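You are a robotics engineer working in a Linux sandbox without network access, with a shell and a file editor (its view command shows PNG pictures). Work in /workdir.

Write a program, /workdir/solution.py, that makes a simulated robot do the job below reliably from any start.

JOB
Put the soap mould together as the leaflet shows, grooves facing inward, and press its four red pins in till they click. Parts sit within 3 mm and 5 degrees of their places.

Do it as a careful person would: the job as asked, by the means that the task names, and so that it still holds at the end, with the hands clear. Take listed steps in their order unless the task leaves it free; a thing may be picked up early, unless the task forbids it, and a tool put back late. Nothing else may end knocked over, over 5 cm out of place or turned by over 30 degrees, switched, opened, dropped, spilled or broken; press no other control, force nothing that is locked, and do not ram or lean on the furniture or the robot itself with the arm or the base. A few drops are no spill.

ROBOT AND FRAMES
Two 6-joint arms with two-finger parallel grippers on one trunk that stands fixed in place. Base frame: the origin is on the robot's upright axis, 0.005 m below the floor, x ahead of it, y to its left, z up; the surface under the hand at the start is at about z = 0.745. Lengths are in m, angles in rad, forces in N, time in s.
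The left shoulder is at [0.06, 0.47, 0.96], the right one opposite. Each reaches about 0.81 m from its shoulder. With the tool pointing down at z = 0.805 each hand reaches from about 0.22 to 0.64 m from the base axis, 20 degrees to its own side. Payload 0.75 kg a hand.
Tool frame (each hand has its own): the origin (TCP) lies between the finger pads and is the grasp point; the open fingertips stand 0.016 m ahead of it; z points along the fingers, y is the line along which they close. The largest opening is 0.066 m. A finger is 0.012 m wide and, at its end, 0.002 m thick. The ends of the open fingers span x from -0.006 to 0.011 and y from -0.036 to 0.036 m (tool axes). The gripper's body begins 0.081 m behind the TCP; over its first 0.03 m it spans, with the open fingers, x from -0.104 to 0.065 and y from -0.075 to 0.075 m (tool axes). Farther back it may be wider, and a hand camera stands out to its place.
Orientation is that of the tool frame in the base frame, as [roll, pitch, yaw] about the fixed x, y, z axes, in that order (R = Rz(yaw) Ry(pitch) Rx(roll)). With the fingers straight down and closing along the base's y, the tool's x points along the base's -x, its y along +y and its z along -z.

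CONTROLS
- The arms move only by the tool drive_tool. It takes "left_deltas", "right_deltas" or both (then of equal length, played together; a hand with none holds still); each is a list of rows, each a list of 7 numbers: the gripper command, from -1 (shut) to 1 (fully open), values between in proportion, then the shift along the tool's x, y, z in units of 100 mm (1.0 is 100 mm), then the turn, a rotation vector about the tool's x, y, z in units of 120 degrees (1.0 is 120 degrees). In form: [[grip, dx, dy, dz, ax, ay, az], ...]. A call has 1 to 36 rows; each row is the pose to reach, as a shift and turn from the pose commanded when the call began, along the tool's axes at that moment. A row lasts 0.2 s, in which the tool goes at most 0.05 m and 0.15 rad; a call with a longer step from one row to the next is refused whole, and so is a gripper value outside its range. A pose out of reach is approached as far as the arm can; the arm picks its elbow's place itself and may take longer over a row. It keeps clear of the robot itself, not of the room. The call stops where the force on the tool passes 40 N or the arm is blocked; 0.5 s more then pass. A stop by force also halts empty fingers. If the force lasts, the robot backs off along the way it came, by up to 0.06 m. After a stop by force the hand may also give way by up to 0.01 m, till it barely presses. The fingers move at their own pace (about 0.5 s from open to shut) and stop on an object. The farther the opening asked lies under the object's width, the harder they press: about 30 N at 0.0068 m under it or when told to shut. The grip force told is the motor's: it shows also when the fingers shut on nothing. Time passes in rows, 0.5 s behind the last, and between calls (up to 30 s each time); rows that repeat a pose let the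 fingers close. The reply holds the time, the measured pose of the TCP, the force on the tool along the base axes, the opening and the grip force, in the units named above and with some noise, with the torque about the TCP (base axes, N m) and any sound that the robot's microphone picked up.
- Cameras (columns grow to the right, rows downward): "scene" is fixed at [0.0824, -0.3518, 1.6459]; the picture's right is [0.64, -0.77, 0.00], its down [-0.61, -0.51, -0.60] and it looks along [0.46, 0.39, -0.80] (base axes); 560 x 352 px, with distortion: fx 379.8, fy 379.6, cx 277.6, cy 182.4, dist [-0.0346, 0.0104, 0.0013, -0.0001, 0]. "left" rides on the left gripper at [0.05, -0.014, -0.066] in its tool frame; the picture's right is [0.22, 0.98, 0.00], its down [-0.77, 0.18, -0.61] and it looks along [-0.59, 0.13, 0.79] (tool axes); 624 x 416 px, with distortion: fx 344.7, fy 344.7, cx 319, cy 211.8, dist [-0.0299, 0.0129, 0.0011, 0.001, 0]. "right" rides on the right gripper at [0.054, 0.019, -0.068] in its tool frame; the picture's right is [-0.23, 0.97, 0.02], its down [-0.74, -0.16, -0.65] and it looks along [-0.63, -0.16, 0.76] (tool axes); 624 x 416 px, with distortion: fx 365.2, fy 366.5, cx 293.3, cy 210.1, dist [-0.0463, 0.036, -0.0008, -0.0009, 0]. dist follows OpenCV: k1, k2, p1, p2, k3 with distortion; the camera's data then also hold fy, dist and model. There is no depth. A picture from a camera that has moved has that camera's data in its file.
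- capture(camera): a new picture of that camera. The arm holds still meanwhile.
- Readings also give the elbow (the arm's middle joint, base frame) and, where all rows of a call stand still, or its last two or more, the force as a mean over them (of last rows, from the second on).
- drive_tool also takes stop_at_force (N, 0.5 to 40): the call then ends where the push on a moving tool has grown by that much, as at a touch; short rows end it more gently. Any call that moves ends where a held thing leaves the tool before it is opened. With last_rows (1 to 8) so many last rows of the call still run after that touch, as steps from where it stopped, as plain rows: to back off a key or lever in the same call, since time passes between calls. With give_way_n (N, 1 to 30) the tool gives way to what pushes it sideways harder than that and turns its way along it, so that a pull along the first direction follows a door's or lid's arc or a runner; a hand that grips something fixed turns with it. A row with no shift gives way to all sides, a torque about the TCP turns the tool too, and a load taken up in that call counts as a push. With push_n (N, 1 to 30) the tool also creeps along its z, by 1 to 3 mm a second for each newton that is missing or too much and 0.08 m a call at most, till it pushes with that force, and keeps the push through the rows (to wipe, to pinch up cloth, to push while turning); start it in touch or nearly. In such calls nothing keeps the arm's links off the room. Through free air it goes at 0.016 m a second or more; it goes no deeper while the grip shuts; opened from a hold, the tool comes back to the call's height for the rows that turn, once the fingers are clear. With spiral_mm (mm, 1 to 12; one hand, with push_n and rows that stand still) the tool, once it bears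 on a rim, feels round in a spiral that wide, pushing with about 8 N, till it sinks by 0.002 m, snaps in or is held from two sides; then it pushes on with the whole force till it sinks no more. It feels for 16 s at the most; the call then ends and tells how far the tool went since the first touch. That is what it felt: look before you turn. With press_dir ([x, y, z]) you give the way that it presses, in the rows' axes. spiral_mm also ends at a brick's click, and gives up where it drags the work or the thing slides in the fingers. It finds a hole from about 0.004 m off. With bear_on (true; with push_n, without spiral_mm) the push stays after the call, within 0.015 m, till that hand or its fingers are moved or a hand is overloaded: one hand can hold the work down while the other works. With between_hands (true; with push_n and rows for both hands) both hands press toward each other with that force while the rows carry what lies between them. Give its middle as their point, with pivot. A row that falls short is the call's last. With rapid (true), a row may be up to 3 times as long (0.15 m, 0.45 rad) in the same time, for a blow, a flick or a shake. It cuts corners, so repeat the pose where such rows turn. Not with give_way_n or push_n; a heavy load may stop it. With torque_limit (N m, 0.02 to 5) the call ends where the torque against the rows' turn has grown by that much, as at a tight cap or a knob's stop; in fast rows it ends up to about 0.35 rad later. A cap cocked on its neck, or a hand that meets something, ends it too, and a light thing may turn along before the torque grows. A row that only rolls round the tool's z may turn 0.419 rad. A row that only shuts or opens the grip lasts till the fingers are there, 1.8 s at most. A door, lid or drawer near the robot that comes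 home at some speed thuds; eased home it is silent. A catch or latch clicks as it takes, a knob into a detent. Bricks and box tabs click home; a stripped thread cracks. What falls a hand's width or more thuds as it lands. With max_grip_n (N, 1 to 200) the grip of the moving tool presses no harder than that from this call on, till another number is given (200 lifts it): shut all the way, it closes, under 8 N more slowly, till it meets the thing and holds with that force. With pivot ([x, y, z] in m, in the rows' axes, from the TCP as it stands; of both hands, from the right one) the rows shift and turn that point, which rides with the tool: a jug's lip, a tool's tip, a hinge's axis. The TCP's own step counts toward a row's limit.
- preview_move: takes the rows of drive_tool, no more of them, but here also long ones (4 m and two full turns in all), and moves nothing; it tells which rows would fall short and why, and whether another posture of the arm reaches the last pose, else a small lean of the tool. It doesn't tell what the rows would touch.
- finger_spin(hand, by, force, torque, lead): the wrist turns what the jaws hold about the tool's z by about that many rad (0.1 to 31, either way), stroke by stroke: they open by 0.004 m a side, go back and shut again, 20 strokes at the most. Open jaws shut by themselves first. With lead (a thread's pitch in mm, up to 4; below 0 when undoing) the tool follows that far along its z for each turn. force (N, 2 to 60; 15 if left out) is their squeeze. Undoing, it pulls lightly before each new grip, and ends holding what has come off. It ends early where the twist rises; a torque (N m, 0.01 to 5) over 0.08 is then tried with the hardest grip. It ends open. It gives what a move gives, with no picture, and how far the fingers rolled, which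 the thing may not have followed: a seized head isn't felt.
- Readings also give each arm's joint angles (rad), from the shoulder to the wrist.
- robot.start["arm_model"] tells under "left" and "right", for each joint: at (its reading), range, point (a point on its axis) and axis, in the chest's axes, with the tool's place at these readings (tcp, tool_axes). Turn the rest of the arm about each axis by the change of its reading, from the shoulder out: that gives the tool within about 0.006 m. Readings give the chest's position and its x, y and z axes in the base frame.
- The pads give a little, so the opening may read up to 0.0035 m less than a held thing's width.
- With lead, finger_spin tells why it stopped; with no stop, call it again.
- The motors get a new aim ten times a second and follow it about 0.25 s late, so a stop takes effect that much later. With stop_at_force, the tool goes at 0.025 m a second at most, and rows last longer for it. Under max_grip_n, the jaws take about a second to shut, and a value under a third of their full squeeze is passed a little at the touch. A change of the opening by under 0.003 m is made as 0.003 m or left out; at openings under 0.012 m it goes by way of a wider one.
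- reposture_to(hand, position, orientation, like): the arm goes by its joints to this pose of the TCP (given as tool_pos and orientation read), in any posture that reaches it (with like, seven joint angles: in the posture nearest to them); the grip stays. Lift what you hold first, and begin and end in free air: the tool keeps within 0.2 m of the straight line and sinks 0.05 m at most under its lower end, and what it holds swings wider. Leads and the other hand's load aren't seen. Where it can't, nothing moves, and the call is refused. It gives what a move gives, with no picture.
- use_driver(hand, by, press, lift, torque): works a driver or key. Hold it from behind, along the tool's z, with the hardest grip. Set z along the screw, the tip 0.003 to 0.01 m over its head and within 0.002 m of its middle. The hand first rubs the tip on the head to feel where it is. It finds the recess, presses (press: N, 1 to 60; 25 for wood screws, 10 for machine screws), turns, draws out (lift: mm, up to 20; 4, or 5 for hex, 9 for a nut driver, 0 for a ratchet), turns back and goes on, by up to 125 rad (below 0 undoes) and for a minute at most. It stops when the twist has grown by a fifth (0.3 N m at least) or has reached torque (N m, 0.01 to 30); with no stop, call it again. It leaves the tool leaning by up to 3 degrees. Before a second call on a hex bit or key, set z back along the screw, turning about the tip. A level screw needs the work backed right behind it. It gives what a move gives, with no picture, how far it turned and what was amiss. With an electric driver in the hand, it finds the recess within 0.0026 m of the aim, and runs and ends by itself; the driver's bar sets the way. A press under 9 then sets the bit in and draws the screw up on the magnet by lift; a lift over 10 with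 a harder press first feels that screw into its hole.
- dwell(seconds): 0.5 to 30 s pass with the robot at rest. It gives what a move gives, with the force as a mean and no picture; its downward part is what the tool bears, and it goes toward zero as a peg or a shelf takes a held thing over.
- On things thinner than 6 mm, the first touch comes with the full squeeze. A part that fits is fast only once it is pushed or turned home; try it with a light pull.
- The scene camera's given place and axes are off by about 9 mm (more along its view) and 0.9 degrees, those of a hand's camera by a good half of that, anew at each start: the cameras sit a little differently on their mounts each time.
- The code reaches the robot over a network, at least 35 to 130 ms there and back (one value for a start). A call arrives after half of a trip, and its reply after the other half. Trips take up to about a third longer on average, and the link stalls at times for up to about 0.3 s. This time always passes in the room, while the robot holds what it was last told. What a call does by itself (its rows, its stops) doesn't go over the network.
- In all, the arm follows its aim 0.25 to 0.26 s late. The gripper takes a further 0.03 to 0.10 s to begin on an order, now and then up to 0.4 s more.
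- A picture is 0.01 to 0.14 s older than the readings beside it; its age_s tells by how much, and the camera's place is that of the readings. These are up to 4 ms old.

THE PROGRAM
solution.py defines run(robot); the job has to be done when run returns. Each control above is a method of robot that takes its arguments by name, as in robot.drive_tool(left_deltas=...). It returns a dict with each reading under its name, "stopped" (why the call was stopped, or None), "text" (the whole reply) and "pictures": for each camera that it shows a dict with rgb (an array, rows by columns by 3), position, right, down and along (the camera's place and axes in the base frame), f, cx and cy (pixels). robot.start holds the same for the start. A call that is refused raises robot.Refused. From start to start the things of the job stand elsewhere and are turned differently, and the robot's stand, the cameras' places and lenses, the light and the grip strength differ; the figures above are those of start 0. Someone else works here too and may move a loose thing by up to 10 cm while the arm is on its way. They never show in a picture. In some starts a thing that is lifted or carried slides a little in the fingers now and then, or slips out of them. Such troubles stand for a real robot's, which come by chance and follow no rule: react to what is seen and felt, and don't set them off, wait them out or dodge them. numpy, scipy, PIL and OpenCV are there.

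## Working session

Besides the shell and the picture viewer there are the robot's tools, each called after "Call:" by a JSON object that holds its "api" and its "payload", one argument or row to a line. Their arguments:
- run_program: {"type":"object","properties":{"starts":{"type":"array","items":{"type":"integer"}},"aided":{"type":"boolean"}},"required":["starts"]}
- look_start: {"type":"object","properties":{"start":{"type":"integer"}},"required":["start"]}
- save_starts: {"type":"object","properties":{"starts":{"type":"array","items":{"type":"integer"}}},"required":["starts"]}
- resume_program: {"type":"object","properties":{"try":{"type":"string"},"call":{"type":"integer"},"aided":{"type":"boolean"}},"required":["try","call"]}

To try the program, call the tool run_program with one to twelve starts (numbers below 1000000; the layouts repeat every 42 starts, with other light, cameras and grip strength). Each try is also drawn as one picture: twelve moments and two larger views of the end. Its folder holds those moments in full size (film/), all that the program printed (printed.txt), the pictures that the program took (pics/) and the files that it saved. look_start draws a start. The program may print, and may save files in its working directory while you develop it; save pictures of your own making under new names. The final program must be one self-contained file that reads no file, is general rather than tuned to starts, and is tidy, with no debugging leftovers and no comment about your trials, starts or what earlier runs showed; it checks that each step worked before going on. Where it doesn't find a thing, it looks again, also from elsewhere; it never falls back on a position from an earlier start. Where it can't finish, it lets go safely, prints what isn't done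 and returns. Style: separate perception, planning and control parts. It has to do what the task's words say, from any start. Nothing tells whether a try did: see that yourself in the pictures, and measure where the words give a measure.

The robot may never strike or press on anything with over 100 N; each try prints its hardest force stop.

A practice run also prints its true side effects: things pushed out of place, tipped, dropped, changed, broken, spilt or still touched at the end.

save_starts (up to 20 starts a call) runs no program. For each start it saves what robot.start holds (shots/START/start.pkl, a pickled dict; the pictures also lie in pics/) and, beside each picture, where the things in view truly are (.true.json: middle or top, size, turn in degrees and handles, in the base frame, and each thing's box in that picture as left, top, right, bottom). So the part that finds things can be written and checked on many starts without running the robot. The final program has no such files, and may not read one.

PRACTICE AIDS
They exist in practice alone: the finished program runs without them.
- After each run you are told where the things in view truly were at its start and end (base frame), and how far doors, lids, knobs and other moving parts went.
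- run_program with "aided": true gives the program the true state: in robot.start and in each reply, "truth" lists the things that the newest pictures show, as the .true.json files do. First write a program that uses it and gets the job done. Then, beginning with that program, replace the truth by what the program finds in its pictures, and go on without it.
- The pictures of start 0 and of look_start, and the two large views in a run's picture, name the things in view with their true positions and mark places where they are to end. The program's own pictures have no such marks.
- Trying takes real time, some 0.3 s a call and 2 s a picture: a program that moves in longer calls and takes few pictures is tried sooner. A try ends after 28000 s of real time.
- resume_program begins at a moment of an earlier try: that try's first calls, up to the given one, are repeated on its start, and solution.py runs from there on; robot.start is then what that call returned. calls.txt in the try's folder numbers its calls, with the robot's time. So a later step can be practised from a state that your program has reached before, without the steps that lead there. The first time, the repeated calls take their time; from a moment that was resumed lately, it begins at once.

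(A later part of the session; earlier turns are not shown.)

```bash
cd /workdir && sed -n 275,335p src/j_*; cat src/b_*
```

```text
        radius = np.sqrt(count) if self.part.kind == "pin" else 0.15 * count
        spiral = radius * np.array([np.cos(2.4 * count), np.sin(2.4 * count)])
        self.aside = MM * np.array([0, -0.7 - 0.5 * min(count, 4)] if gate[1] == "base" else spiral)
        if self.part.kind == "short wall":
            sideways = -0.6 if gate == LEDGE else 0.35 * (-1) ** count * ((count % 7 + 1) // 2)
            self.aside = MM * np.array([-LODGING * SEATS["short wall"][self.index][1, 0], sideways])
        self.gate, self.level = gate, gate[0] * MM * self.part.scale

    @property
    def seat(self):
        return self.bench.seat_pose(self.part.kind, self.index)

    def goal(self, height, tilt=0.0):
        """Where the part should be with its lower end at a height over the gate."""
        height += self.level + abs(tilt) * CORNER_Y * MM
        berth = self.bench.berth(self.part.kind, self.index, self.gate)
        return berth @ shift(*self.aside, height) @ turn("y", tilt) @ self.variant

    def leads(self):
        """The part's points that are to pass the gate, and their ways to where they are to pass it."""
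        passing = self.seat @ shift(*self.aside, self.level) @ self.variant
        proper, actual = self.bench.crossings(self.part.kind, self.index, self.gate)
        points = apply(self.part.pose @ inverse(passing), proper)
        return points, actual - points

    def heights(self):
        return -self.leads()[1][:, 2]

    def pending(self):
        """Which of these points are not through: still over the gate, or gone down beside it."""
        astray = np.abs(self.leads()[1] @ self.seat[:3, :2]) / MM
        return (self.heights() > -1.2 * MM) | (astray > (8, 2.5 if "divider" in self.part.kind else 8)).any(1)

    def watch(self):
        """Measures the part and the mould anew; tells whether the part was made out."""
        views = [self.driver.capture(arm) for arm in self.bench.arms]
        found = find_load(views, self.bench, self.arm, carried=not self.seen)
        self.seen |= found
        keep("watch", views, self.part, self.bench.parts)  #DBG
        track_mould(views, self.bench, self.arm if found else None)
        note(" AT", self.level / MM, -self.leads()[1] @ self.seat[:3, :3] / MM, "push", self.driver.push[self.arm], "" if found else "BLIND")  #DBG
        keep("watch", views, self.part, self.bench.parts)  #DBG
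        return found

    def approach(self):
        arm, watcher = self.arm, self.bench.other(self.arm)
        heights = OVER, -self.level, HOVER + 0.015 - self.level
        postures = [arm.solve(self.goal(height) @ inverse(arm.hold)) for height in heights]
        self.skills.go(arm, postures[-1])
        self.skills.stand_by(watcher, postures)
        self.watch()
        self.choose_variant(1.0)

    def slant(self):
        """The tilt that sends one end ahead: that which is farther from the hand."""
        if self.part.kind in ("pin", "long wall"):
            return 0.0
        side = -np.copysign(1, (self.variant @ inverse(self.arm.hold) @ PADS)[0, 3])
        return side * HEAD_START / length(np.subtract(*self.leads()[0]))

    def line_up(self):
# ==================================================================================================
# Models: the arms and hands
# ==================================================================================================

SHOULDER = {"left": (0.06, 0.47, 0.96), "right": (0.06, -0.47, 0.96)}
UPPER_ARM, ELBOW_CRANK, FOREARM, WRIST_TO_TCP = 0.30585, 0.19595, 0.3, 0.1998
JOINT_LOW = np.array([-1.9, -1.0, 0.48, -2.4, 0.28, -2.97])  # well off the ends and singularities
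JOINT_HIGH = np.array([1.9, 1.2, 2.6, 2.4, 2.12, 2.97])
REST = np.array([0, -0.4, 2.15, 0, 1.3, 0])  # a posture out of the way
PLATFORM = np.array([[-1, -1, 0], [0.175, 1, 0.82]])  # kept free round the robot's body
POST_RADIUS = 0.08  # likewise round the post under each shoulder
FINGERTIP = 0.016  # ahead of the TCP
FULL_OPENING, EMPTY_OPENING = 0.066, 0.0009

# Expected size of the errors that calibration finds: joint zeros, shoulder mount, camera mount.
ERROR_SPREAD = np.array([0.012] * 3 + [0.035] * 3 + [0.005, 0.005, 0.002, 0.004, 0.004]
                        + [0.005] * 3 + [0.005] * 3)

# Cross-sections of a finger: z, half width, inner face, outer face (from the edge of the opening).
FINGER = np.array([[16, 6, 0, 2.2], [0, 12, 1.2, 7.5], [-20, 20, 2.8, 14], [-42, 29, 4.5, 21],
                   [-55, 28, 5.5, 25], [-62, 20, 5.5, 25], [-73, 20, 5.5, 25]]) * MM
FINGER_BALLS = np.array([[0, 2, 10, 8], [0, 4, -1, 12], [0, 7, -15, 17], [-10, 11, -34, 18],
                         [10, 11, -34, 18], [0, 14, -58, 26]]) * MM
# Balls (x, y, z, radius) round the gripper's rail, its motor, the wrist and the spare camera.
HAND_BALLS = np.array(
    [[x, y, -85, 19] for x in (-14, 12) for y in (-62, -37, -12, 12, 37, 62)]
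    + [[-14, 0, -116, 32], [0, 0, -155, 42], [0, 0, -200, 40], [-55, 0, -125, 18]]
    + [[x, y, z, 17] for x, z in ((-103, -112), (-82, -121)) for y in (-11, 11)]) * MM


def link_frames(joints):
    """The frames of the six joints and of the TCP, from the shoulder."""
    q = np.moveaxis(np.asarray(joints), -1, 0)
    steps = (turn("z", q[0]), turn("y", q[1] + ELBOW_CRANK),
             shift(z=UPPER_ARM) @ turn("y", q[2] - ELBOW_CRANK), shift(z=FOREARM) @ turn("z", q[3]),
             turn("y", q[4]), turn("z", q[5]), shift(z=WRIST_TO_TCP))
    return list(itertools.accumulate(steps, np.matmul))


def solve_joints(tcp):
    """Elbow-up joint angles for TCP poses from the shoulder; the arm is straight where too short."""
    wrist = tcp[..., :3, 3] - WRIST_TO_TCP * tcp[..., :3, 2]
    x, y, z = np.moveaxis(wrist, -1, 0)
    cosine = (x * x + y * y + z * z - UPPER_ARM ** 2 - FOREARM ** 2) / (2 * UPPER_ARM * FOREARM)
    waist, bend = np.arctan2(y, x), np.arccos(np.clip(cosine, -1, 1))
    lean = (np.arctan2(np.hypot(x, y), z)
            - np.arctan2(FOREARM * np.sin(bend), UPPER_ARM + FOREARM * np.cos(bend)))
    rest = turn("y", -lean - bend) @ turn("z", -waist) @ tcp
    return np.stack([waist, lean - ELBOW_CRANK, bend + ELBOW_CRANK,
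                     np.arctan2(rest[..., 1, 2], rest[..., 0, 2]),
                     np.arccos(np.clip(rest[..., 2, 2], -1, 1)),
                     np.arctan2(rest[..., 2, 1], -rest[..., 2, 0])], -1)


def joint_margin(joints):
    """How far the tightest joint lies inside its working range."""
    return np.minimum(joints - JOINT_LOW, JOINT_HIGH - joints).min(-1)


def finger_points(opening, heights):
    """Points on the edges of the two fingers (2 x n x 3) at these heights along the tool's z."""
    half, inner, outer = (np.interp(-heights, -FINGER[:, 0], FINGER[:, k]) for k in (1, 2, 3))
    points = np.concatenate([np.c_[x, y + opening / 2, heights]
                             for x in (-half, half) for y in (inner, outer)])
    return np.array([points, points * [1, -1, 1]])


class Arm:
    """What is known of one arm: its calibration and its present posture."""

    def __init__(self, side, eye, picture):
        self.side, self.nominal_eye = side, eye
        self.picture = picture  # any one from its camera, for the lens's data
        self.tint = 0.0  # how much redder than usual the mat looks in that camera
        self.joints = np.zeros(6)
        self.opening = FULL_OPENING
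        self.load, self.hold = None, np.eye(4)  # the part in the hand, and its pose from the TCP
        self.failures = 0  # setbacks with the present grasp
        self.lookout = np.zeros(3)  # from where its camera last watched the other hand
        self.set_errors(np.zeros(len(ERROR_SPREAD)))

    @property
    def rest(self):
        """The posture out of the way, turned a little inward."""
        return REST - [0.15 * np.sign(SHOULDER[self.side][1]), 0, 0, 0, 0, 0]

    def set_errors(self, errors):
        self.errors = errors
        self.mount = nudge(shift(*SHOULDER[self.side]), np.r_[errors[6:11], 0])
        self.eye = nudge(self.nominal_eye, errors[11:])

    def tool(self, joints=None):
        """Where the TCP truly is at these joint readings."""
        joints = self.joints if joints is None else joints
        return self.mount @ link_frames(joints + self.errors[:6])[-1]

    def reported(self, joints):
        """Where the robot itself takes the TCP to be."""
        return shift(*SHOULDER[self.side]) @ link_frames(joints)[-1]

    def camera(self, joints=None):
        return self.tool(joints) @ self.eye

    def solve(self, tool):
        return solve_joints(inverse(self.mount) @ tool) - self.errors[:6]

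    def jacobian(self, point):
        """The twist (6 x 6, about a point) that each joint gives in the present posture."""
        links = self.mount @ np.array(link_frames(self.joints + self.errors[:6])[:6])
        axes = links[range(6), :3, [2, 1, 1, 2, 1, 2]]
        return np.c_[np.cross(axes, point - links[:, :3, 3]), axes].T

    def hand_balls(self, opening):
        """Balls (x, y, z, radius) round the hand, in the tool's frame; the fingers' come first."""
        fingers = FINGER_BALLS + [0, opening / 2, 0, 0]
        camera = np.r_[apply(self.eye, [0, 0, -0.012]), 0.016]
        return np.vstack([fingers, fingers * [1, -1, 1, 1], camera, HAND_BALLS])

    def clears(self, part, grasps):
        """For which grasps, given in the part's frame, the hand's body stays off the part."""
        body = self.hand_balls(0)[2 * len(FINGER_BALLS):]
        return (part.distance(apply(part.pose @ grasps, body[:, :3])) - body[:, 3]).min(1) > 0.004

    def balls(self, joints=None, opening=None, loaded=False):
        """Centres and radii of coarse balls round the whole arm, in one posture or in many."""
        joints = self.joints if joints is None else joints
        hand = self.hand_balls(self.opening if opening is None else opening)
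        if loaded and self.load:
            load = self.load.balls()
            hand = np.r_[hand, np.c_[apply(self.hold, load[:, :3]), load[:, 3]]]
        links = link_frames(joints + self.errors[:6])
        forearm = np.outer(np.linspace(0, 0.85 * FOREARM, 7), [0, 0, 1])
        centres = np.concatenate([apply(self.mount @ links[-1], hand[:, :3]),
                                  apply(self.mount @ links[2], forearm)], -2)
        return centres, np.r_[hand[:, 3], [0.045] * len(forearm)]
```

```bash
cd /workdir && sed -n 1,300p src/h_*
```

```text
# ==================================================================================================
# Planning: grasps, and the route of a part from the table to its seat
# ==================================================================================================

HOVER = 0.06  # how far over a grasp or a seat the straight moves begin
STAND_OFF = 0.006  # how far from a part a push begins
SAFE_INSET = 0.15  # how far inside the table's edge a part is safe from falling off
HAND_OVER_COST, PUT_DOWN_COST = 4.0, 4.5
LEANS = np.array([0, 4, 7, 10, 13]) * DEG  # a long wall let go at such a lean settles upright
SHAFT_HOLDS = 32, 22  # where a pin may be taken by its shaft, in mm from its point
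FINGER_LEVELS = np.array([16, 12, 8, 4, 0, -5, -10, -16, -23, -32, -42, -52]) * MM


@dataclass
class Grasps:
    """Ways to hold a part: the TCP's poses in the part's frame, the widths gripped, and costs."""
    poses: np.ndarray
    widths: np.ndarray
    costs: np.ndarray

    def __getitem__(self, index):
        return Grasps(self.poses[index], self.widths[index], self.costs[index])


def bar_grasps(part):
    """Grasps over any long edge or face of a wall or divider, tilted along its length."""
    size_x, size_y, size_z = part.size
    places = span({"long wall": 0.098, "short wall": 0.07}.get(part.kind, size_x / 2 - 0.014), 0.014)
    tilts = -41, -35, -27, -15, 0, 15, 27, 35, 41
    across = grid(places, tilts, (0, 180), [0], (0.021, 0.014), [size_y], [size_z])
    below = grid(span(0.04, 0.04), (-50, -25, 0, 25, 50), (0, 180), [180], [0.015], [size_y], [size_z])
    flat = grid(span(1, 0.5) * places[0], (-20, 0, 20), (0, 180), (-90, 90), [min(size_y, 0.011)],
                [size_z], [size_y])
    place, tilt, flip, roll, depth, width, height = np.vstack([across, below, flat]).T
    poses = (shift(place, 0, size_z / 2) @ turn("x", roll * DEG) @ shift(z=height / 2 - depth)
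             @ turn("y", np.pi + tilt * DEG) @ turn("z", flip * DEG) @ shift(z=-FINGERTIP))
    costs = (place / (0.055 if "wall" in part.kind else 0.06)) ** 2 + (tilt / 50) ** 2 + 0.7 * (depth < 0.02)
    if part.kind == "long wall":  # held near an end, it may swing down by its own weight
        costs += (np.maximum(np.abs(place) - np.where(depth < 0.02, 0.056, 0.07), 0) / 0.01) ** 2
    return Grasps(poses, width, costs)


def pin_grasps(part):
    """Grasps on the head, which serve to set the pin, and on the shaft, which serve to pass it on."""
    heights = np.array([HEAD_MIDDLE, *SHAFT_HOLDS]) * MM * part.scale
    height, tilt, flip, roll = grid(heights, (0, 25, 40, 48, 54, 60, 72, 85, 100, 115, 130), (0, 180),
                                    (0, 90, 180, 270)).T
    head = height == heights[0]
    poses = (shift(z=height) @ turn("z", roll * DEG) @ turn("y", np.pi + tilt * DEG) @ turn("z", flip * DEG)
             @ shift(z=np.where(head, 0.005, 0.0035) - FINGERTIP))
    end_on = poses[:, 2, :3] @ unit(np.array([0.05, 0, -0.075])) > 0.98  # to the hand's own camera
    return Grasps(poses, 2 * np.where(head, HEAD_RADIUS, PIN_RADIUS) * MM * part.scale, ~head + 0.6 * end_on)


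def grasps_of(part):
    return pin_grasps(part) if part.kind == "pin" else bar_grasps(part)


def usable_grasps(arm, part):
    grasps = grasps_of(part)
    return grasps[arm.clears(part, grasps.poses)]


def grasp_of(arm):
    """The grasp by which an arm holds its load."""
    return Grasps(inverse(arm.hold)[None], np.array([arm.opening + 0.002]), np.zeros(1))


def shortage(value, enough, least):
    """A cost that grows to 1 as a value falls from enough to the least that will do."""
    return np.where(value < least, np.inf, (np.maximum(enough - value, 0) / (enough - least)) ** 2)


def reach_costs(arm, tools, margin):
    """Costs of the postures for these tool poses and for hovering over them."""
    costs = [shortage(joint_margin(arm.solve(shift(z=z) @ tools)), 0.35, margin) for z in (0, HOVER + 0.03)]
    return 1.5 * np.maximum(*costs)


def stretch_costs(arm, tools):
    """Costs of fine work at these tool poses: the straighter the arm, the less sure its moves."""
    return 28 * shortage(arm.solve(shift(z=0.03) @ tools)[..., 2], 1.1, 0.33)


def body_costs(bench, arm, tools, least, ignore=()):
    """Costs of coming near the things with the hand's body, or near where the robot guards its own."""
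    joints, hand, body = arm.solve(tools), arm.hand_balls(0.02), slice(2 * len(FINGER_BALLS), None)
    centres, radii = arm.balls(joints)
    to_things = bench.clearance(centres[:, body], radii[body], ignore)
    to_platform = box_distance(apply(arm.reported(joints), hand[:, :3]), *PLATFORM) - hand[:, 3]
    return shortage(np.minimum(to_things, to_platform.min(1) + 0.006), 0.022, least)


def lowest_tip(tools, openings):
    """The height of the lowest corner of the fingertips."""
    _, half_width, _, thickness = FINGER[0]
    up = tools[..., 2, :]
    return (up[..., 3] + FINGERTIP * up[..., 2] - half_width * np.abs(up[..., 0])
            - (openings / 2 + thickness) * np.abs(up[..., 1]))


def finger_room(bench, tools, openings, ignore, levels=FINGER_LEVELS):
    """How far the fingers stay from the things near them as they come straight down to these poses."""
    edges = finger_points(0, levels)
    skin, room = np.concatenate([edges, edges * [0.3, 1, 1]], 1).reshape(-1, 3), np.empty(len(tools))
    outward = np.outer(np.repeat([0.5, -0.5], len(skin) // 2), [0, 1, 0])
    for some in batches(len(tools), 100):
        points = apply(tools[some], skin + openings[some, None, None] * outward)
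        points = np.concatenate([points + [0, 0, z] for z in (0, 0.008, 0.02, 0.035)], 1)
        room[some] = bench.clearance(points, 0, ignore, table=False)
    return room


def pick_variants(part):
    """The poses, from where a part rests, into which the closing fingers may turn it; and their costs."""
    if part.kind == "pin":
        swivels, leans = np.vstack([grid([0], sorted(span(42, 7), key=abs)),
                                    grid((-20, 20, -35, 35), (0, -12, 12))]).T * DEG
        pivot = inverse(part.pose) @ shift(*apply(part.pose, [0, 0, np.mean(SHAFT_HOLDS) * MM]))
        rolls = turn("z", np.arctan2(part.pose[2, 1], part.pose[2, 0]) + leans)
        return pivot @ turn("z", swivels) @ inverse(pivot) @ rolls, 4 * np.abs(leans) + 15 * np.abs(swivels)
    leans = np.array([0, -8, 8, -15, 15, -22, 22] if "wall" in part.kind else [0, -4, 4, -8, 8]) * DEG
    pivot = shift(z=part.size[2] / 2) @ shift(*0.008 * part.pose[2, :3])
    return pivot @ turn("x", leans) @ inverse(pivot), 2 * (leans != 0) + (leans / (8 * DEG)) ** 2


def pick_openings(bench, part, tools, widths):
    """For each grasp, the opening that best clears the part and its neighbours, and a cost."""
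    margins, costs = np.array([0.007, 0.005, 0.0035, 0.0025]), []
    if part.kind == "pin":  # only its shaft swivels surely
        skew = np.abs(tools[:, :3, 1] @ part.pose[:3, 2])
        barred, widths, give = (skew > 0.1) & (widths > 0.01), widths + 0.026 * skew, 0.003
    else:
        barred, widths, give = False, widths + 0.012 * np.abs(tools[:, 2, 1]), 0.009
    lying = part.pose[2, 2] < 0.9  # so perhaps beside what doesn't give way
    caution = (16 if lying else 6) * (1 + bench.setbacks / 2)
    for margin in margins:
        tips = finger_room(bench, tools, widths + 2 * margin, [part], FINGER_LEVELS[:1])
        flanks = finger_room(bench, tools, widths + 2 * margin, [part])
        costs.append(3 * shortage(margin, 0.007, 0.002) + 4 * shortage(tips, 0.006, 0)
                     + caution * shortage(flanks, 0.004, -give))
    return widths + 2 * margins[np.argmin(costs, 0)], np.where(barred, np.inf, np.min(costs, 0))


def pick_costs(bench, arm, part, grasps):
    """Costs (variants x grasps) of picking a part up; a variant is tried only where it may be better."""
    variants, extras = pick_variants(part)
    table = np.full((len(variants), len(grasps.poses)), np.inf)
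    for k, (variant, extra) in enumerate(zip(variants, extras)):
        tools = part.pose @ variant @ grasps.poses
        costs = extra + reach_costs(arm, tools, 0.1) + shortage(-np.abs(tools[:, 2, 1]), -0.1, -0.75)
        costs += 3 * shortage(lowest_tip(tools, grasps.widths + 0.008) - bench.table, 0.001, -0.0045)
        if (left := costs < table.min(0)).any():
            costs[left] += body_costs(bench, arm, tools[left], 0.005)
        if (left := costs < table.min(0)).any():
            table[k, left] = costs[left] + pick_openings(bench, part, tools[left], grasps.widths[left])[1]
    return table


def plan_inward(bench, arm):
    """The shift, first up and then level, by which a hand takes its load away from the table's edge."""
    ways = grid(span(0.14, 0.02), span(0.14, 0.02), (0.03, 0.05, HOVER + 0.01))
    tools = shift(*ways.T[:2, None] * np.c_[0:1:9j], ways[:, 2]) @ arm.tool()
    postures = arm.solve(tools)
    balls = arm.balls(postures, loaded=True)
    free = (bench.clearance(*balls, table=False) > 0.01) & (joint_margin(postures) > 0.08)
    free &= gap_between(balls, bench.other(arm).balls()) > ELBOW_ROOM
    free &= bench.base.distance(arm.load.middle + ways * [1, 1, 0]) > 0
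    insets = np.minimum(bench.insets(arm.load, tools[-1] @ arm.hold), SAFE_INSET)
    gains = free.all(0) * (insets - insets[len(ways) // 2])
    return ways[np.argmax(gains - 0.2 * length(ways[:, :2]) - ways[:, 2])]


def seat_variants(part):
    """The poses, from its seat, in which a part may be let go; and their costs."""
    if part.kind == "long wall":
        edge = shift(y=part.size[1] / 2)
        off_liner = shift(y=-(0.1 + LINER[2] * np.tan(LEANS)) * MM)
        return off_liner @ edge @ turn("x", -LEANS) @ inverse(edge), (LEANS > 0) + (LEANS / (8 * DEG)) ** 2
    steps = {"short wall": 1, "pin": 24}.get(part.kind, 2)
    return turn("z", np.arange(steps) * 2 * np.pi / steps), np.zeros(steps)


def place_costs(bench, arm, part, index, grasps, margin=0.1):
    """Costs (variants x grasps) of setting a part into a seat."""
    variants, extra = seat_variants(part)
    gone = [part] + [stray for stray in bench.strays if stray.kind == part.kind]
    proud = shift(z=0.006 * (part.kind == "pin"))
    tools = ((proud @ bench.seat_pose(part.kind, index) @ variants)[:, None] @ grasps.poses).reshape(-1, 4, 4)
    costs = np.where(tools[:, 2, 2] < -0.35, np.repeat(extra, len(grasps.poses)) + 1 + tools[:, 2, 2], np.inf)
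    if (left := np.isfinite(costs)).any():
        costs[left] += reach_costs(arm, tools[left], margin) + stretch_costs(arm, tools[left])
    if (left := np.isfinite(costs)).any():
        costs[left] += body_costs(bench, arm, tools[left], 0.06 * margin, gone)
    if (left := np.isfinite(costs)).any():
        openings = np.tile(grasps.widths, len(variants))[left] + 0.012
        costs[left] += shortage(finger_room(bench, tools[left], openings, gone), 0.008, 0.035 * margin)
    return costs.reshape(len(variants), -1)


def plan_press(bench, pin):
    """The arm, and its pose, with the edge of its shut fingertips on a pin's head."""
    azimuth, tilt, flip = grid(np.arange(0, 360, 15), np.arange(8, 62, 4), (0, 180)).T * DEG
    tools = (shift(*pin.top) @ turn("z", azimuth) @ turn("y", np.pi - tilt)
             @ shift(-FINGER[0, 1], 0, -FINGERTIP) @ turn("z", flip))
    home = shift(z=-bench.misses(pin)[0, 2]) @ tools
    costs = np.array([reach_costs(arm, tools, 0.08) + body_costs(bench, arm, home, 0.004, [pin])
                      + 2 * tilt ** 2 + bench.whim(len(tools)) for arm in bench.arms])
    if not np.isfinite(costs.min()):
        raise Setback("no hand reaches the pin's head")
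    hand, k = np.unravel_index(costs.argmin(), costs.shape)
    return bench.arms[hand], tools[k]


def touching_poses(bench, part, spot, way, opening):
    """Poses in which a finger touches a part at a spot, or with its flank near it; openings and costs."""
    azimuth, tilt, roll = grid(np.arange(0, 360, 15), np.arange(5, 56, 7), np.arange(0, 360, 20)).T * DEG
    tools = turn("z", azimuth) @ turn("y", np.pi - tilt) @ turn("z", roll)
    corners = apply(tools, finger_points(opening, FINGER_LEVELS[:1])[0])
    tools[:, :3, 3] = spot - corners[range(len(tools)), (corners @ way).argmax(1)]
    tools = tools[np.max([joint_margin(arm.solve(tools)) for arm in bench.arms], 0) > 0]
    edges = finger_points(opening, np.arange(FINGERTIP, -0.04, -0.003)).reshape(-1, 3)
    skin = apply(tools, np.r_[edges, edges * [0.3, 1, 1]]) - spot
    ahead, thickness = skin @ way, np.abs(way @ part.pose[:3, :3]) @ part.size
    aside = skin - ahead[..., None] * way
    facing = (part.distance(spot + 0.004 * way + aside) < 0.001) & (ahead < thickness + 2 * STAND_OFF)
    depths = facing * (ahead + 0.06 * length(aside))
    wedging = (depths / (length(aside) + 0.001)).max(1)
    costs = 6 * shortage(-wedging, 0, -0.7) + depths.max(1) / 0.004 + 2 * (1 + tools[:, 2, 2])
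    return shift(*np.outer(-way, (facing * ahead).max(1))) @ tools, np.full(len(tools), opening), costs


def plan_push(bench, part, spots, step):
    """The arm, its pose and its opening to push a part by a step at the first spot that suits; or None."""
    options = [touching_poses(bench, part, spot, unit(step), opening)
               for spot in spots for opening in (0, 0.045)]
    tools, openings, costs = map(np.concatenate, zip(*options))
    costs += np.repeat(np.arange(len(options)) // 2, [len(option[0]) for option in options]) ** 2 / 20
    lowest = lowest_tip(tools, openings) - bench.base.pose[2, 3] - BOARD[2] * MM
    costs += 0.8 * (openings > 0) + shortage(lowest, 0.005, -0.008)
    costs += np.abs(lowest) / 0.015  # lest the part tip over
    for way in (step, -STAND_OFF * unit(step)):
        tools, openings, costs = (each[np.isfinite(costs)] for each in (tools, openings, costs))
        costs += shortage(finger_room(bench, shift(*way) @ tools, openings, [part]), 0.006, 0.002)
    costs = np.array([costs + reach_costs(arm, tools, 0.06) + 0.2 * stretch_costs(arm, tools)
                      + body_costs(bench, arm, tools, 0.006) + bench.whim(len(tools)) for arm in bench.arms])
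    if not np.isfinite(costs).any():
        return None
    hand, k = np.unravel_index(costs.argmin(), costs.shape)
    note(" push plan", costs.min(), hand, openings[k], part.pose[:3, :3].T @ tools[k, :3, 2], part.pose[:3, :3].T @ tools[k, :3, 1], apply(inverse(part.pose) @ tools[k], [0, openings[k] / 2, FINGERTIP]) / MM)  #DBG
    return bench.arms[hand], tools[k], openings[k]


def helpful_pushes(bench, wall):
    """Pushes that may make a short wall drop home: their merit, part, spots, way and length."""
    mates = [part for part in bench.mould if part.kind == "long wall"]
    proper, actual = bench.crossings(wall.kind, wall.seat, (LAP, "long wall"))
    along, across, sunk = apply(inverse(wall.pose), actual).T / wall.scale / MM
    sides, lodged = np.sign(along), sunk < 3
    overhangs, misses = CORNER_Y - np.abs(along), bench.misses(wall) / MM
    splays = ((actual - proper) * unit(proper - proper.mean(0))).sum(1) / MM
    note(" STUCK", "overhang", overhangs, "across", across, "sunk", sunk, "splay", splays)  #DBG
    for k, (mate, side) in enumerate(zip(mates, sides)):
        if lodged.any():
            room = overhangs[k] + splays[k] + LINER_PLAY + NOTCH_PLAY
            end = [[side * wall.shape.high[0] / MM, 0, 18 + sunk[k] * 0.8]]
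            yield min(side * (sides * overhangs)[lodged].mean(), room), wall, end, [-side, 0, 0], room
        if lodged[k]:
            room, end = splays[k] + LINER_PLAY, np.sign(apply(inverse(mate.pose), actual[k])[0])
            spots = grid(end * np.array([85, 55, 20, -20, 127]), [-WALL_THICKNESS / 2], (12, 34))
            yield min(-overhangs[k], room), mate, spots, [0, 1, 0], room
        on_liner, inward = 2 < LAP - sunk[k] < 7, misses[int(side > 0), 1]
        if not lodged.any() and LAP - sunk[k] > 2:
            yield -0.5 * on_liner, wall, [[side * 62, 0, WALL_HEIGHT]], [0, 0, -1], 3
        for way in (-1, 1) if lodged[k] else (-1,) if on_liner else (1,) if inward < -4 else ():
            need = way * across[k] if lodged[k] else -way * (inward + 0.5)
            spots = grid(side * np.array([56, 100]), [-way * WALL_THICKNESS / 2], [12 if lodged[k] else 24])
            yield need - 0.5 * lodged.any(), wall, spots, [0, way, 0], max(need, 0.5)


def plan_coax(bench, wall):
    """The arm, its pose and opening, the part and the step of the push that is likeliest to help."""
    pushes, tries = list(helpful_pushes(bench, wall)), len(wall.pushes)
    merits = [merit - 0.3 * wall.pushes.count((part, way)) + 0.3 * tries * bench.dice.random()
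              for merit, part, _, way, _ in pushes]
    for k in np.argsort(merits)[::-1]:
        _, part, spots, way, distance = pushes[k]
        step = apply(turn("z", yaw_of(part.pose)), way) * (distance + min(0.8 + 0.3 * tries, 2)) * MM
        note(" COAX", np.array(merits), part.kind, np.array(way), distance)  #DBG
        if plan := plan_push(bench, part, apply(part.pose, np.multiply(spots, MM * part.scale)), step):
            wall.pushes.append((part, way))
            return *plan, part, step
    raise Setback("the short wall is stuck")


def meeting_poses(bench, part):
    """Poses between the arms at which a part may change hands."""
    angles = grid(np.arange(0, 360, 30), (-90, -45, 0, 45, 90), np.arange(0, 360, 45)) * DEG
    angles = angles[(np.abs(angles[:, 1]) < 1) | (angles[:, 2] == 0)]
    attitudes = turn("z", angles[:, 0]) @ turn("y", angles[:, 1]) @ turn("x", angles[:, 2])
```

```bash
cd /workdir && sed -n 300,590p src/h_*
```

```text
    attitudes = turn("z", angles[:, 0]) @ turn("y", angles[:, 1]) @ turn("x", angles[:, 2])
    places = shift(*grid([0.38], (-0.07, 0.07), [bench.table + 0.17]).T)
    return (places[:, None] @ attitudes @ shift(z=-part.size[2] / 2)).reshape(-1, 4, 4)


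def meeting_costs(bench, arm, grasps, poses):
    """Costs (grasps x poses) of holding a part at meeting poses, and of drawing back from them."""
    hand, table = arm.hand_balls(0.04), np.empty((len(grasps.poses), len(poses)))
    for some in batches(len(table), 40):
        tools = poses @ grasps.poses[some, None]
        costs = np.where(tools[..., 2, 2] < 0.15, 1 + tools[..., 2, 2], np.inf)
        for back in (0, HOVER):
            left = np.isfinite(costs)
            costs[left] += shortage(joint_margin(arm.solve(tools[left] @ shift(z=-back))), 0.5, 0.2)
        left = np.isfinite(costs)
        lowest = (apply(tools[left], hand[:, :3])[..., 2] - hand[:, 3]).min(1)
        costs[left] += shortage(lowest - bench.table, 0.12, 0.06)
        table[some] = costs
    return table


def hand_over_costs(bench, part, giver, given, taken):
    """Costs (given x taken grasps) of passing a part to the other hand."""
    def hands(arm, grasps, back):
        balls = np.array([arm.hand_balls(width + 0.014) for width in grasps.widths])
        return apply(grasps.poses @ shift(z=-back), balls[..., :3]), balls[0, :, 3]

    poses, taker = meeting_poses(bench, part), bench.other(giver)
    coming = [hands(taker, taken, back) for back in np.linspace(0, HOVER, 4)]
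    waiting, radii = hands(giver, given, 0)
    gaps = np.min([[gap_between((centres, radii), balls) for centres in waiting] for balls in coming], 0)
    taking = meeting_costs(bench, taker, taken, poses)
    best = np.array([(giving + taking).min(1) for giving in meeting_costs(bench, giver, given, poses)])
    return HAND_OVER_COST + 2 * (part.kind == "pin") + 2 * shortage(gaps, 0.03, 0.008) + 0.3 * best


def plan_meeting(bench, giver, grasp):
    """The pose at which the giver is to hold its load out for the other hand to take it by a grasp."""
    taker, poses = bench.other(giver), meeting_poses(bench, giver.load)
    held = grasp_of(giver)
    costs = meeting_costs(bench, giver, held, poses)[0] + meeting_costs(bench, taker, grasp[None], poses)[0]
    giving, taking = giver.solve(poses @ held.poses), taker.solve(poses @ grasp.poses)
    costs += 0.15 * (travel(giver.joints, giving) + travel(taker.joints, taking)) + 0.5 * (1 - poses[:, 2, 2])
    for k in np.argsort(costs)[:np.isfinite(costs).sum()]:
        balls = giver.balls(giving[k]), taker.balls(taking[k], grasp.widths + 0.014)
        free = min(bench.clearance(*giver.balls(giving[k], loaded=True)), bench.clearance(*balls[1]))
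        if gap_between(*balls) > 0.004 and free > ELBOW_ROOM:
            return poses[k]
    raise Setback("the hands find no place to meet")


def resting_places(bench, part):
    """Poses in which a part may be put down on a free part of the table, and their costs."""
    x, y, yaw = grid(np.arange(0.26, 0.68, 0.05), np.arange(-0.42, 0.6, 0.06), np.arange(0, 360, 30)).T
    poses, balls = shift(x, y, bench.table) @ turn("z", yaw * DEG), part.balls()
    if part.kind == "pin":
        poses = poses @ shift(z=PIN_RADIUS * MM) @ turn("y", PIN_SLOPE - np.pi / 2)
    gaps = bench.clearance(apply(poses, balls[:, :3]), balls[:, 3], table=False)
    insets = bench.insets(part, poses)
    costs = 3 * shortage(gaps, 0.08, 0.025) + 3 * shortage(insets, SAFE_INSET, 0.04) + bench.whim(len(poses))
    best = np.argsort(costs)[:400]
    return poses[best], costs[best] + PUT_DOWN_COST


def table_costs(bench, arm, tools, widths):
    """Costs of holding a part by these tool poses while it rests on a free part of the table."""
    costs = 3 * shortage(lowest_tip(tools, widths + 0.008) - bench.table, 0.001, -0.003)
    costs += shortage(-tools[..., 2, 2], 0.7, 0.4)
    left = np.isfinite(costs)
    costs[left] += reach_costs(arm, tools[left], 0.1)
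    return costs


def plan_put_down(bench, arm, poses, costs):
    """The cost and the tool's pose for putting its load down at the best of some resting places."""
    part, rolls = arm.load, np.arange(0, 360, 15 if arm.load.kind == "pin" else 90) * DEG
    if part.kind == "pin":
        variants, extra = turn("z", rolls), 0
    else:
        heights = np.abs(turn("x", rolls)[:, 2, :3]) @ part.size / 2
        variants = shift(z=heights) @ turn("x", rolls) @ shift(z=-heights[0])
        extra = 30 * (rolls != 0) + 60 * ("divider" in part.kind)
    tools = poses[:, None] @ variants @ inverse(arm.hold)
    costs = costs[:, None] + extra + table_costs(bench, arm, tools, arm.opening)
    if (left := np.isfinite(costs)).any():
        costs[left] += body_costs(bench, arm, tools[left], 0.005)
    return costs.min(), tools.reshape(-1, 4, 4)[costs.argmin()]


def plan_lay_aside(bench, arm):
    """The tool's pose for putting down a load that is not wanted now."""
    cost, tool = plan_put_down(bench, arm, *resting_places(bench, arm.load))
    if not np.isfinite(cost):
        raise Setback(f"there is no room to put the {arm.load.kind} down")
    return tool


@dataclass
class Step:
    """The next thing to do with a part, and the cost of its whole route to a seat."""
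    cost: float
    target: object  # a grasp, a pose of the tool or the index of a seat
    action: str
    arm: Arm
    part: Part


class Router:
    """Plans by which hands, grasps and halts on the table the parts of one kind go to their seats."""

    def __init__(self, bench, kind):
        self.bench, self.sample = bench, Part(kind, np.eye(4), bench.base.scale)
        self.grasps = {arm: usable_grasps(arm, self.sample) for arm in bench.arms}
        self.passes = {arm: hand_over_costs(bench, self.sample, arm, own, self.grasps[bench.other(arm)])
                       for arm, own in self.grasps.items()}

    def onward(self, index, places, handling):
        """The costs of going on to a seat: from each hand's grasps, and from each resting place."""
        bench, held, own = self.bench, {}, {}
        for arm, grasps in self.grasps.items():
            own[arm] = grasps.costs + 2 * bench.whim(len(grasps.costs))
            held[arm] = own[arm] + place_costs(bench, arm, self.sample, index, grasps).min(0)
        for arm in bench.arms * 3:
            resting = places + np.min([(handling[each] + held[each]).min(1) for each in bench.arms], 0)
            passed = (self.passes[arm] + held[bench.other(arm)]).min(1)
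            halted = np.inf if "divider" in self.sample.kind else (handling[arm] + resting[:, None]).min(0)
            held[arm] = np.minimum(held[arm], own[arm] + np.minimum(passed, halted))
        return held, resting

    def steps_in_hand(self, arm, index, held, poses, resting):
        bench, part, other = self.bench, arm.load, self.bench.other(arm)
        passed = hand_over_costs(bench, part, arm, grasp_of(arm), self.grasps[other])[0] + held[other]
        fitted = place_costs(bench, arm, part, index, grasp_of(arm), 0.03).min()
        taken = self.grasps[other][passed.argmin()]
        return [Step(fitted + 2 * arm.failures ** 2, index, "fit", arm, part),
                Step(passed.min() + arm.failures ** 2, taken, "hand over", arm, part),
                Step(*plan_put_down(bench, arm, poses, resting), "put down", arm, part)]

    def next_step(self, seats):
        """Shares the parts out among the open seats, and gives the step to begin with."""
        bench, kind, table = self.bench, self.sample.kind, []
        poses, places = resting_places(bench, self.sample)
        handling = {arm: np.array([table_costs(bench, arm, pose @ own.poses, own.widths) for pose in poses])
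                    for arm, own in self.grasps.items()}
        onward = [self.onward(index, places, handling) for index in seats]
        for arm in [arm for arm in bench.arms if arm.load]:
            table.append([self.steps_in_hand(arm, index, held, poses, resting)
                          for index, (held, resting) in zip(seats, onward)])
        for part in [part for part in bench.loose if part.kind == kind]:
            picks = {arm: pick_costs(bench, arm, part, grasps).min(0) for arm, grasps in self.grasps.items()}
            totals = [{arm: picks[arm] + held[arm] for arm in picks} for held, _ in onward]
            table.append([[Step(costs.min(), self.grasps[arm][costs.argmin()], "pick", arm, part)
                           for arm, costs in total.items()] for total in totals])
        table = [[min(steps, key=lambda step: step.cost) for steps in row] for row in table]
        costs = np.reshape([[min(step.cost, 999) for step in row] for row in table], (-1, len(seats)))
        note(" costs", costs)  #DBG
        in_hand = np.c_[[row[0].action != "pick" for row in table]]  # these have the first claim
        shares = zip(*linear_sum_assignment(np.where(in_hand, 1.3 * costs - 200, costs)))
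        options = [(table[j][k], k) for j, k in shares if costs[j, k] < 999]
        step = min(options, key=lambda option: self.rank(*option))[0] if options else None
        if not step or step.action == "pick" and any(arm.load for arm in bench.arms):
            raise Setback(f"there is no way to put in a {kind}")
        return step

    def rank(self, step, order):
        """What is in a hand goes first, then what lies in the way; of long parts, the far one first."""
        far_first = order * ("long" in step.part.kind)
        return step.action == "pick", step.part not in self.bench.strays, far_first, step.cost


# ==================================================================================================
# Planning: making room, by clearing the base, drawing it nearer or sliding the block off a pin
# ==================================================================================================

DRAW_COST, SLIDE_COST = 3.0, 3.0
LEEWAY = 0.038  # how far either may end from where it stood
FRICTION_RADIUS = 0.15  # the distance from the base's middle at which the table's friction acts


def plan_clearing(bench, kind):
    """If other parts bar the seats of a kind: the arm, the one to take away first, and the grasp."""
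    barring, steps = bench.covers(kind), []
    barring += [part for part in bench.strays if (kind, part.kind) == ("long wall", "short wall")]
    if not barring:
        return None
    if kind == "long wall" and not bench.covers("short wall") and not lacking(bench, kind):
        for part, arm in itertools.product(barring, bench.arms):
            grasps = usable_grasps(arm, part)
            costs = pick_costs(bench, arm, part, grasps).min(0) + grasps.costs
            steps.append(Step(costs.min(), grasps[costs.argmin()], "pick", arm, part))
    step = min(steps, key=lambda step: step.cost, default=None)
    if not step or not np.isfinite(step.cost):
        raise Setback(f"a {kind} is missing from under other parts")
    return step.arm, step.part, step.target


def far_side_cost(bench):
    wall = Part("long wall", np.eye(4), bench.base.scale)
    usable = [(arm, usable_grasps(arm, wall)) for arm in bench.arms]
    return min((place_costs(bench, arm, wall, 0, own) + own.costs).min() for arm, own in usable)


def drawn(base, hook, distance):
    """The base's pose after a point on it has been drawn some way toward the robot."""
    lever = np.array([-hook[1], hook[0]]) / FRICTION_RADIUS
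    slide = np.linalg.solve(np.eye(2) + np.outer(lever, lever), [0, -distance])
    return base.pose @ shift(*slide) @ turn("z", lever @ slide / FRICTION_RADIUS)


def plan_hook(bench, arm, hook):
    """The tool's pose, and its cost, with the shut fingertips on the board just behind the liner."""
    azimuth, tilt, roll = grid(np.arange(-90, 91, 15), np.arange(15, 60, 5), np.arange(0, 360, 15)).T * DEG
    tools = turn("z", azimuth) @ turn("y", np.pi - tilt) @ turn("z", roll) @ shift(z=-FINGERTIP)
    tools = shift(*apply(bench.base.pose, hook + [0, 0.014, 0])) @ shift(z=-lowest_tip(tools, 0)) @ tools
    costs = reach_costs(arm, tools, 0.1) + body_costs(bench, arm, tools, 0.008)
    costs += 8 * (tools[:, :3, 2] @ bench.base.pose[:3, 1]) ** 2
    return tools[costs.argmin()], costs.min()


def plan_draw(bench):
    """The arm, its pose, the point on the liner's far edge and the distance to draw it; or None."""
    base, pose = bench.base, bench.base.pose
    best, least = None, far_side_cost(bench)
    gaps = np.array([part.gap_to(base) for part in bench.loose])
    note("far side", least)  #DBG
    for along in span(0.09, 0.03) if least > DRAW_COST else ():
        hook = np.array([along, LINER[1] / 2 * MM, BOARD[2] * MM]) * base.scale
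        plans = [(*plan_hook(bench, arm, hook), arm) for arm in bench.arms]
        tool, strain, arm = min(plans, key=lambda plan: plan[1])
        for distance in np.arange(0.012, 0.06, 0.007):
            base.pose = drawn(base, hook, distance)
            stray = offset(base.pose, bench.homes["base"].pose)
            if length(stray[:2]) < LEEWAY and abs(stray[5]) < 20 * DEG:
                crowding = np.minimum(gaps, 0.012) - [part.gap_to(base) for part in bench.loose]
                cost = DRAW_COST + 0.2 * strain + far_side_cost(bench)
                cost += (crowding.max(initial=0) / 0.008) ** 2
                if cost < least:
                    best, least = (arm, tool, hook, distance), cost
            base.pose = pose
    note("draw", least, *((best[0].side, best[1][:3, 2], best[2] / MM, best[3] / MM) if best else ()))  #DBG
    return best


def easiest_pick(bench, part):
    return min(pick_costs(bench, arm, part, usable_grasps(arm, part)).min() for arm in bench.arms)


def block_slides(bench, block):
    """The motions along the table that the block has room for, those that leave the pins freest first."""
    home = bench.homes.setdefault("block", Part("block", block.pose, block.scale))
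    x, y, yaw = grid(span(0.04, 0.005), span(0.04, 0.005), span(0.16, 0.08)).T[:, None] * np.c_[0:1:4j]
    motions = shift(x, y) @ shift(*block.middle) @ turn("z", yaw) @ shift(*-block.middle)
    poses, costs = motions[-1] @ block.pose, 2 * np.hypot(x[-1], y[-1])
    free = bench.insets(block, poses) > min(*bench.insets(block, block.pose[None]), 0.03)
    free &= length(apply(motions[-1], block.middle) - home.middle) < LEEWAY
    free &= np.abs(np.sin(yaw_of(poses) - yaw_of(home.pose))) < 0.3
    for part in bench.resting:
        if part is not block and part.gap_to(block) < 0.09:
            balls = part.balls()
            gaps = np.array([block.distance(apply(inverse(stage) @ part.pose, balls[:, :3])) - balls[:, 3]
                             for stage in motions])
            free &= gaps.min((0, 2)) > min(gaps[0].min(), 0.007) - 0.001
            if part.kind == "pin":
                costs += shortage(gaps[-1], 0.065, -0.02).sum(1)
    return motions[-1, free][np.argsort(costs[free])]


def plan_slide(bench):
    """If the block makes a pin hard to take: the arm, the block, a grasp and the motion to slide it by."""
    block = next((part for part in bench.loose if part.kind == "block"), None)
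    near = [part for part in bench.loose if block and part.kind == "pin" and part.gap_to(block) < 0.05]
    before = np.minimum([easiest_pick(bench, pin) for pin in near], 99)
    if not (before > SLIDE_COST - 2 * bench.setbacks).any():
        return None
    grasps, pose = grasps_of(block), block.pose
    picks = [pick_costs(bench, arm, block, grasps)[0] + grasps.costs for arm in bench.arms]
    for motion in block_slides(bench, block)[:40]:
        tools = motion @ pose @ grasps.poses
        costs = np.add(picks, [body_costs(bench, arm, tools, 0.008) for arm in bench.arms])
        costs += shortage(finger_room(bench, tools, grasps.widths + 0.008, [block]), 0.008, 0.002)
        if np.isfinite(costs.min()):
            block.pose = motion @ pose
            gain = sum(before - np.minimum([easiest_pick(bench, pin) for pin in near], 99))
            block.pose = pose
            note(" block slide", before, gain, (apply(motion, block.middle) - block.middle) / MM)  #DBG
            if gain > 1 / (1 + bench.setbacks):
                hand, k = np.unravel_index(costs.argmin(), costs.shape)
                return bench.arms[hand], block, grasps[k], motion
            if before.max() < 99:
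                break
    return None
```

```bash
cd /workdir && ls runs | tail -12; ls runs/045_start38; sed -n 1090,1125p runs/045_start38/calls.txt | cut -c1-260; cat runs/045_start38/printed.txt
```

```text
044_start269
044_start28
045_start32
045_start33
045_start34
045_start35
045_start36
045_start37
045_start38
045_start39
045_start40
045_start41
calls.txt
film
film.png
pics
printed.txt
solution.py
1090 1515.5 s capture
1091 1515.5 s capture
1092 1516.8 s drive_tool
1093 1518.0 s drive_tool
1094 1518.9 s drive_tool
1095 1519.7 s drive_tool
1096 1520.4 s drive_tool
1097 1521.8 s drive_tool
1098 1523.7 s drive_tool
1099 1524.9 s drive_tool
1100 1524.9 s capture
1101 1525.0 s capture
1102 1529.2 s drive_tool
1103 1529.3 s capture
1104 1533.9 s drive_tool
1105 1534.0 s capture
1106 1536.3 s drive_tool
1107 1538.3 s drive_tool
1108 1539.1 s drive_tool
1109 1540.4 s drive_tool
1110 1542.4 s drive_tool
1111 1548.7 s drive_tool
1112 1552.5 s drive_tool
1113 1560.4 s drive_tool
1114 1560.4 s capture
1115 1560.5 s capture
1116 1570.6 s drive_tool
1117 1574.2 s drive_tool
1118 1574.2 s capture
1119 1576.7 s drive_tool
1120 1576.7 s capture
1121 1579.1 s drive_tool
1122 1579.1 s capture
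1123 1586.7 s drive_tool
1124 1591.3 s drive_tool
1125 1591.4 s capture
Setback: the right arm finds no free way.
Setback: the pin slipped out of the left hand.
Setback: the left hand fell short.
Setback: the short divider cannot be made out in the right hand.
Setback: the short divider cannot be made out in the right hand.
Setback: the short divider cannot be made out in the right hand.
Setback: the short divider cannot be made out in the right hand.
Setback: the short divider cannot be made out in the right hand.
Setback: the short divider cannot be made out in the right hand.
Setback: the short divider cannot be made out in the right hand.
Setback: the short divider cannot be made out in the right hand.
Not done: 1 of the short dividers are not in place.
```

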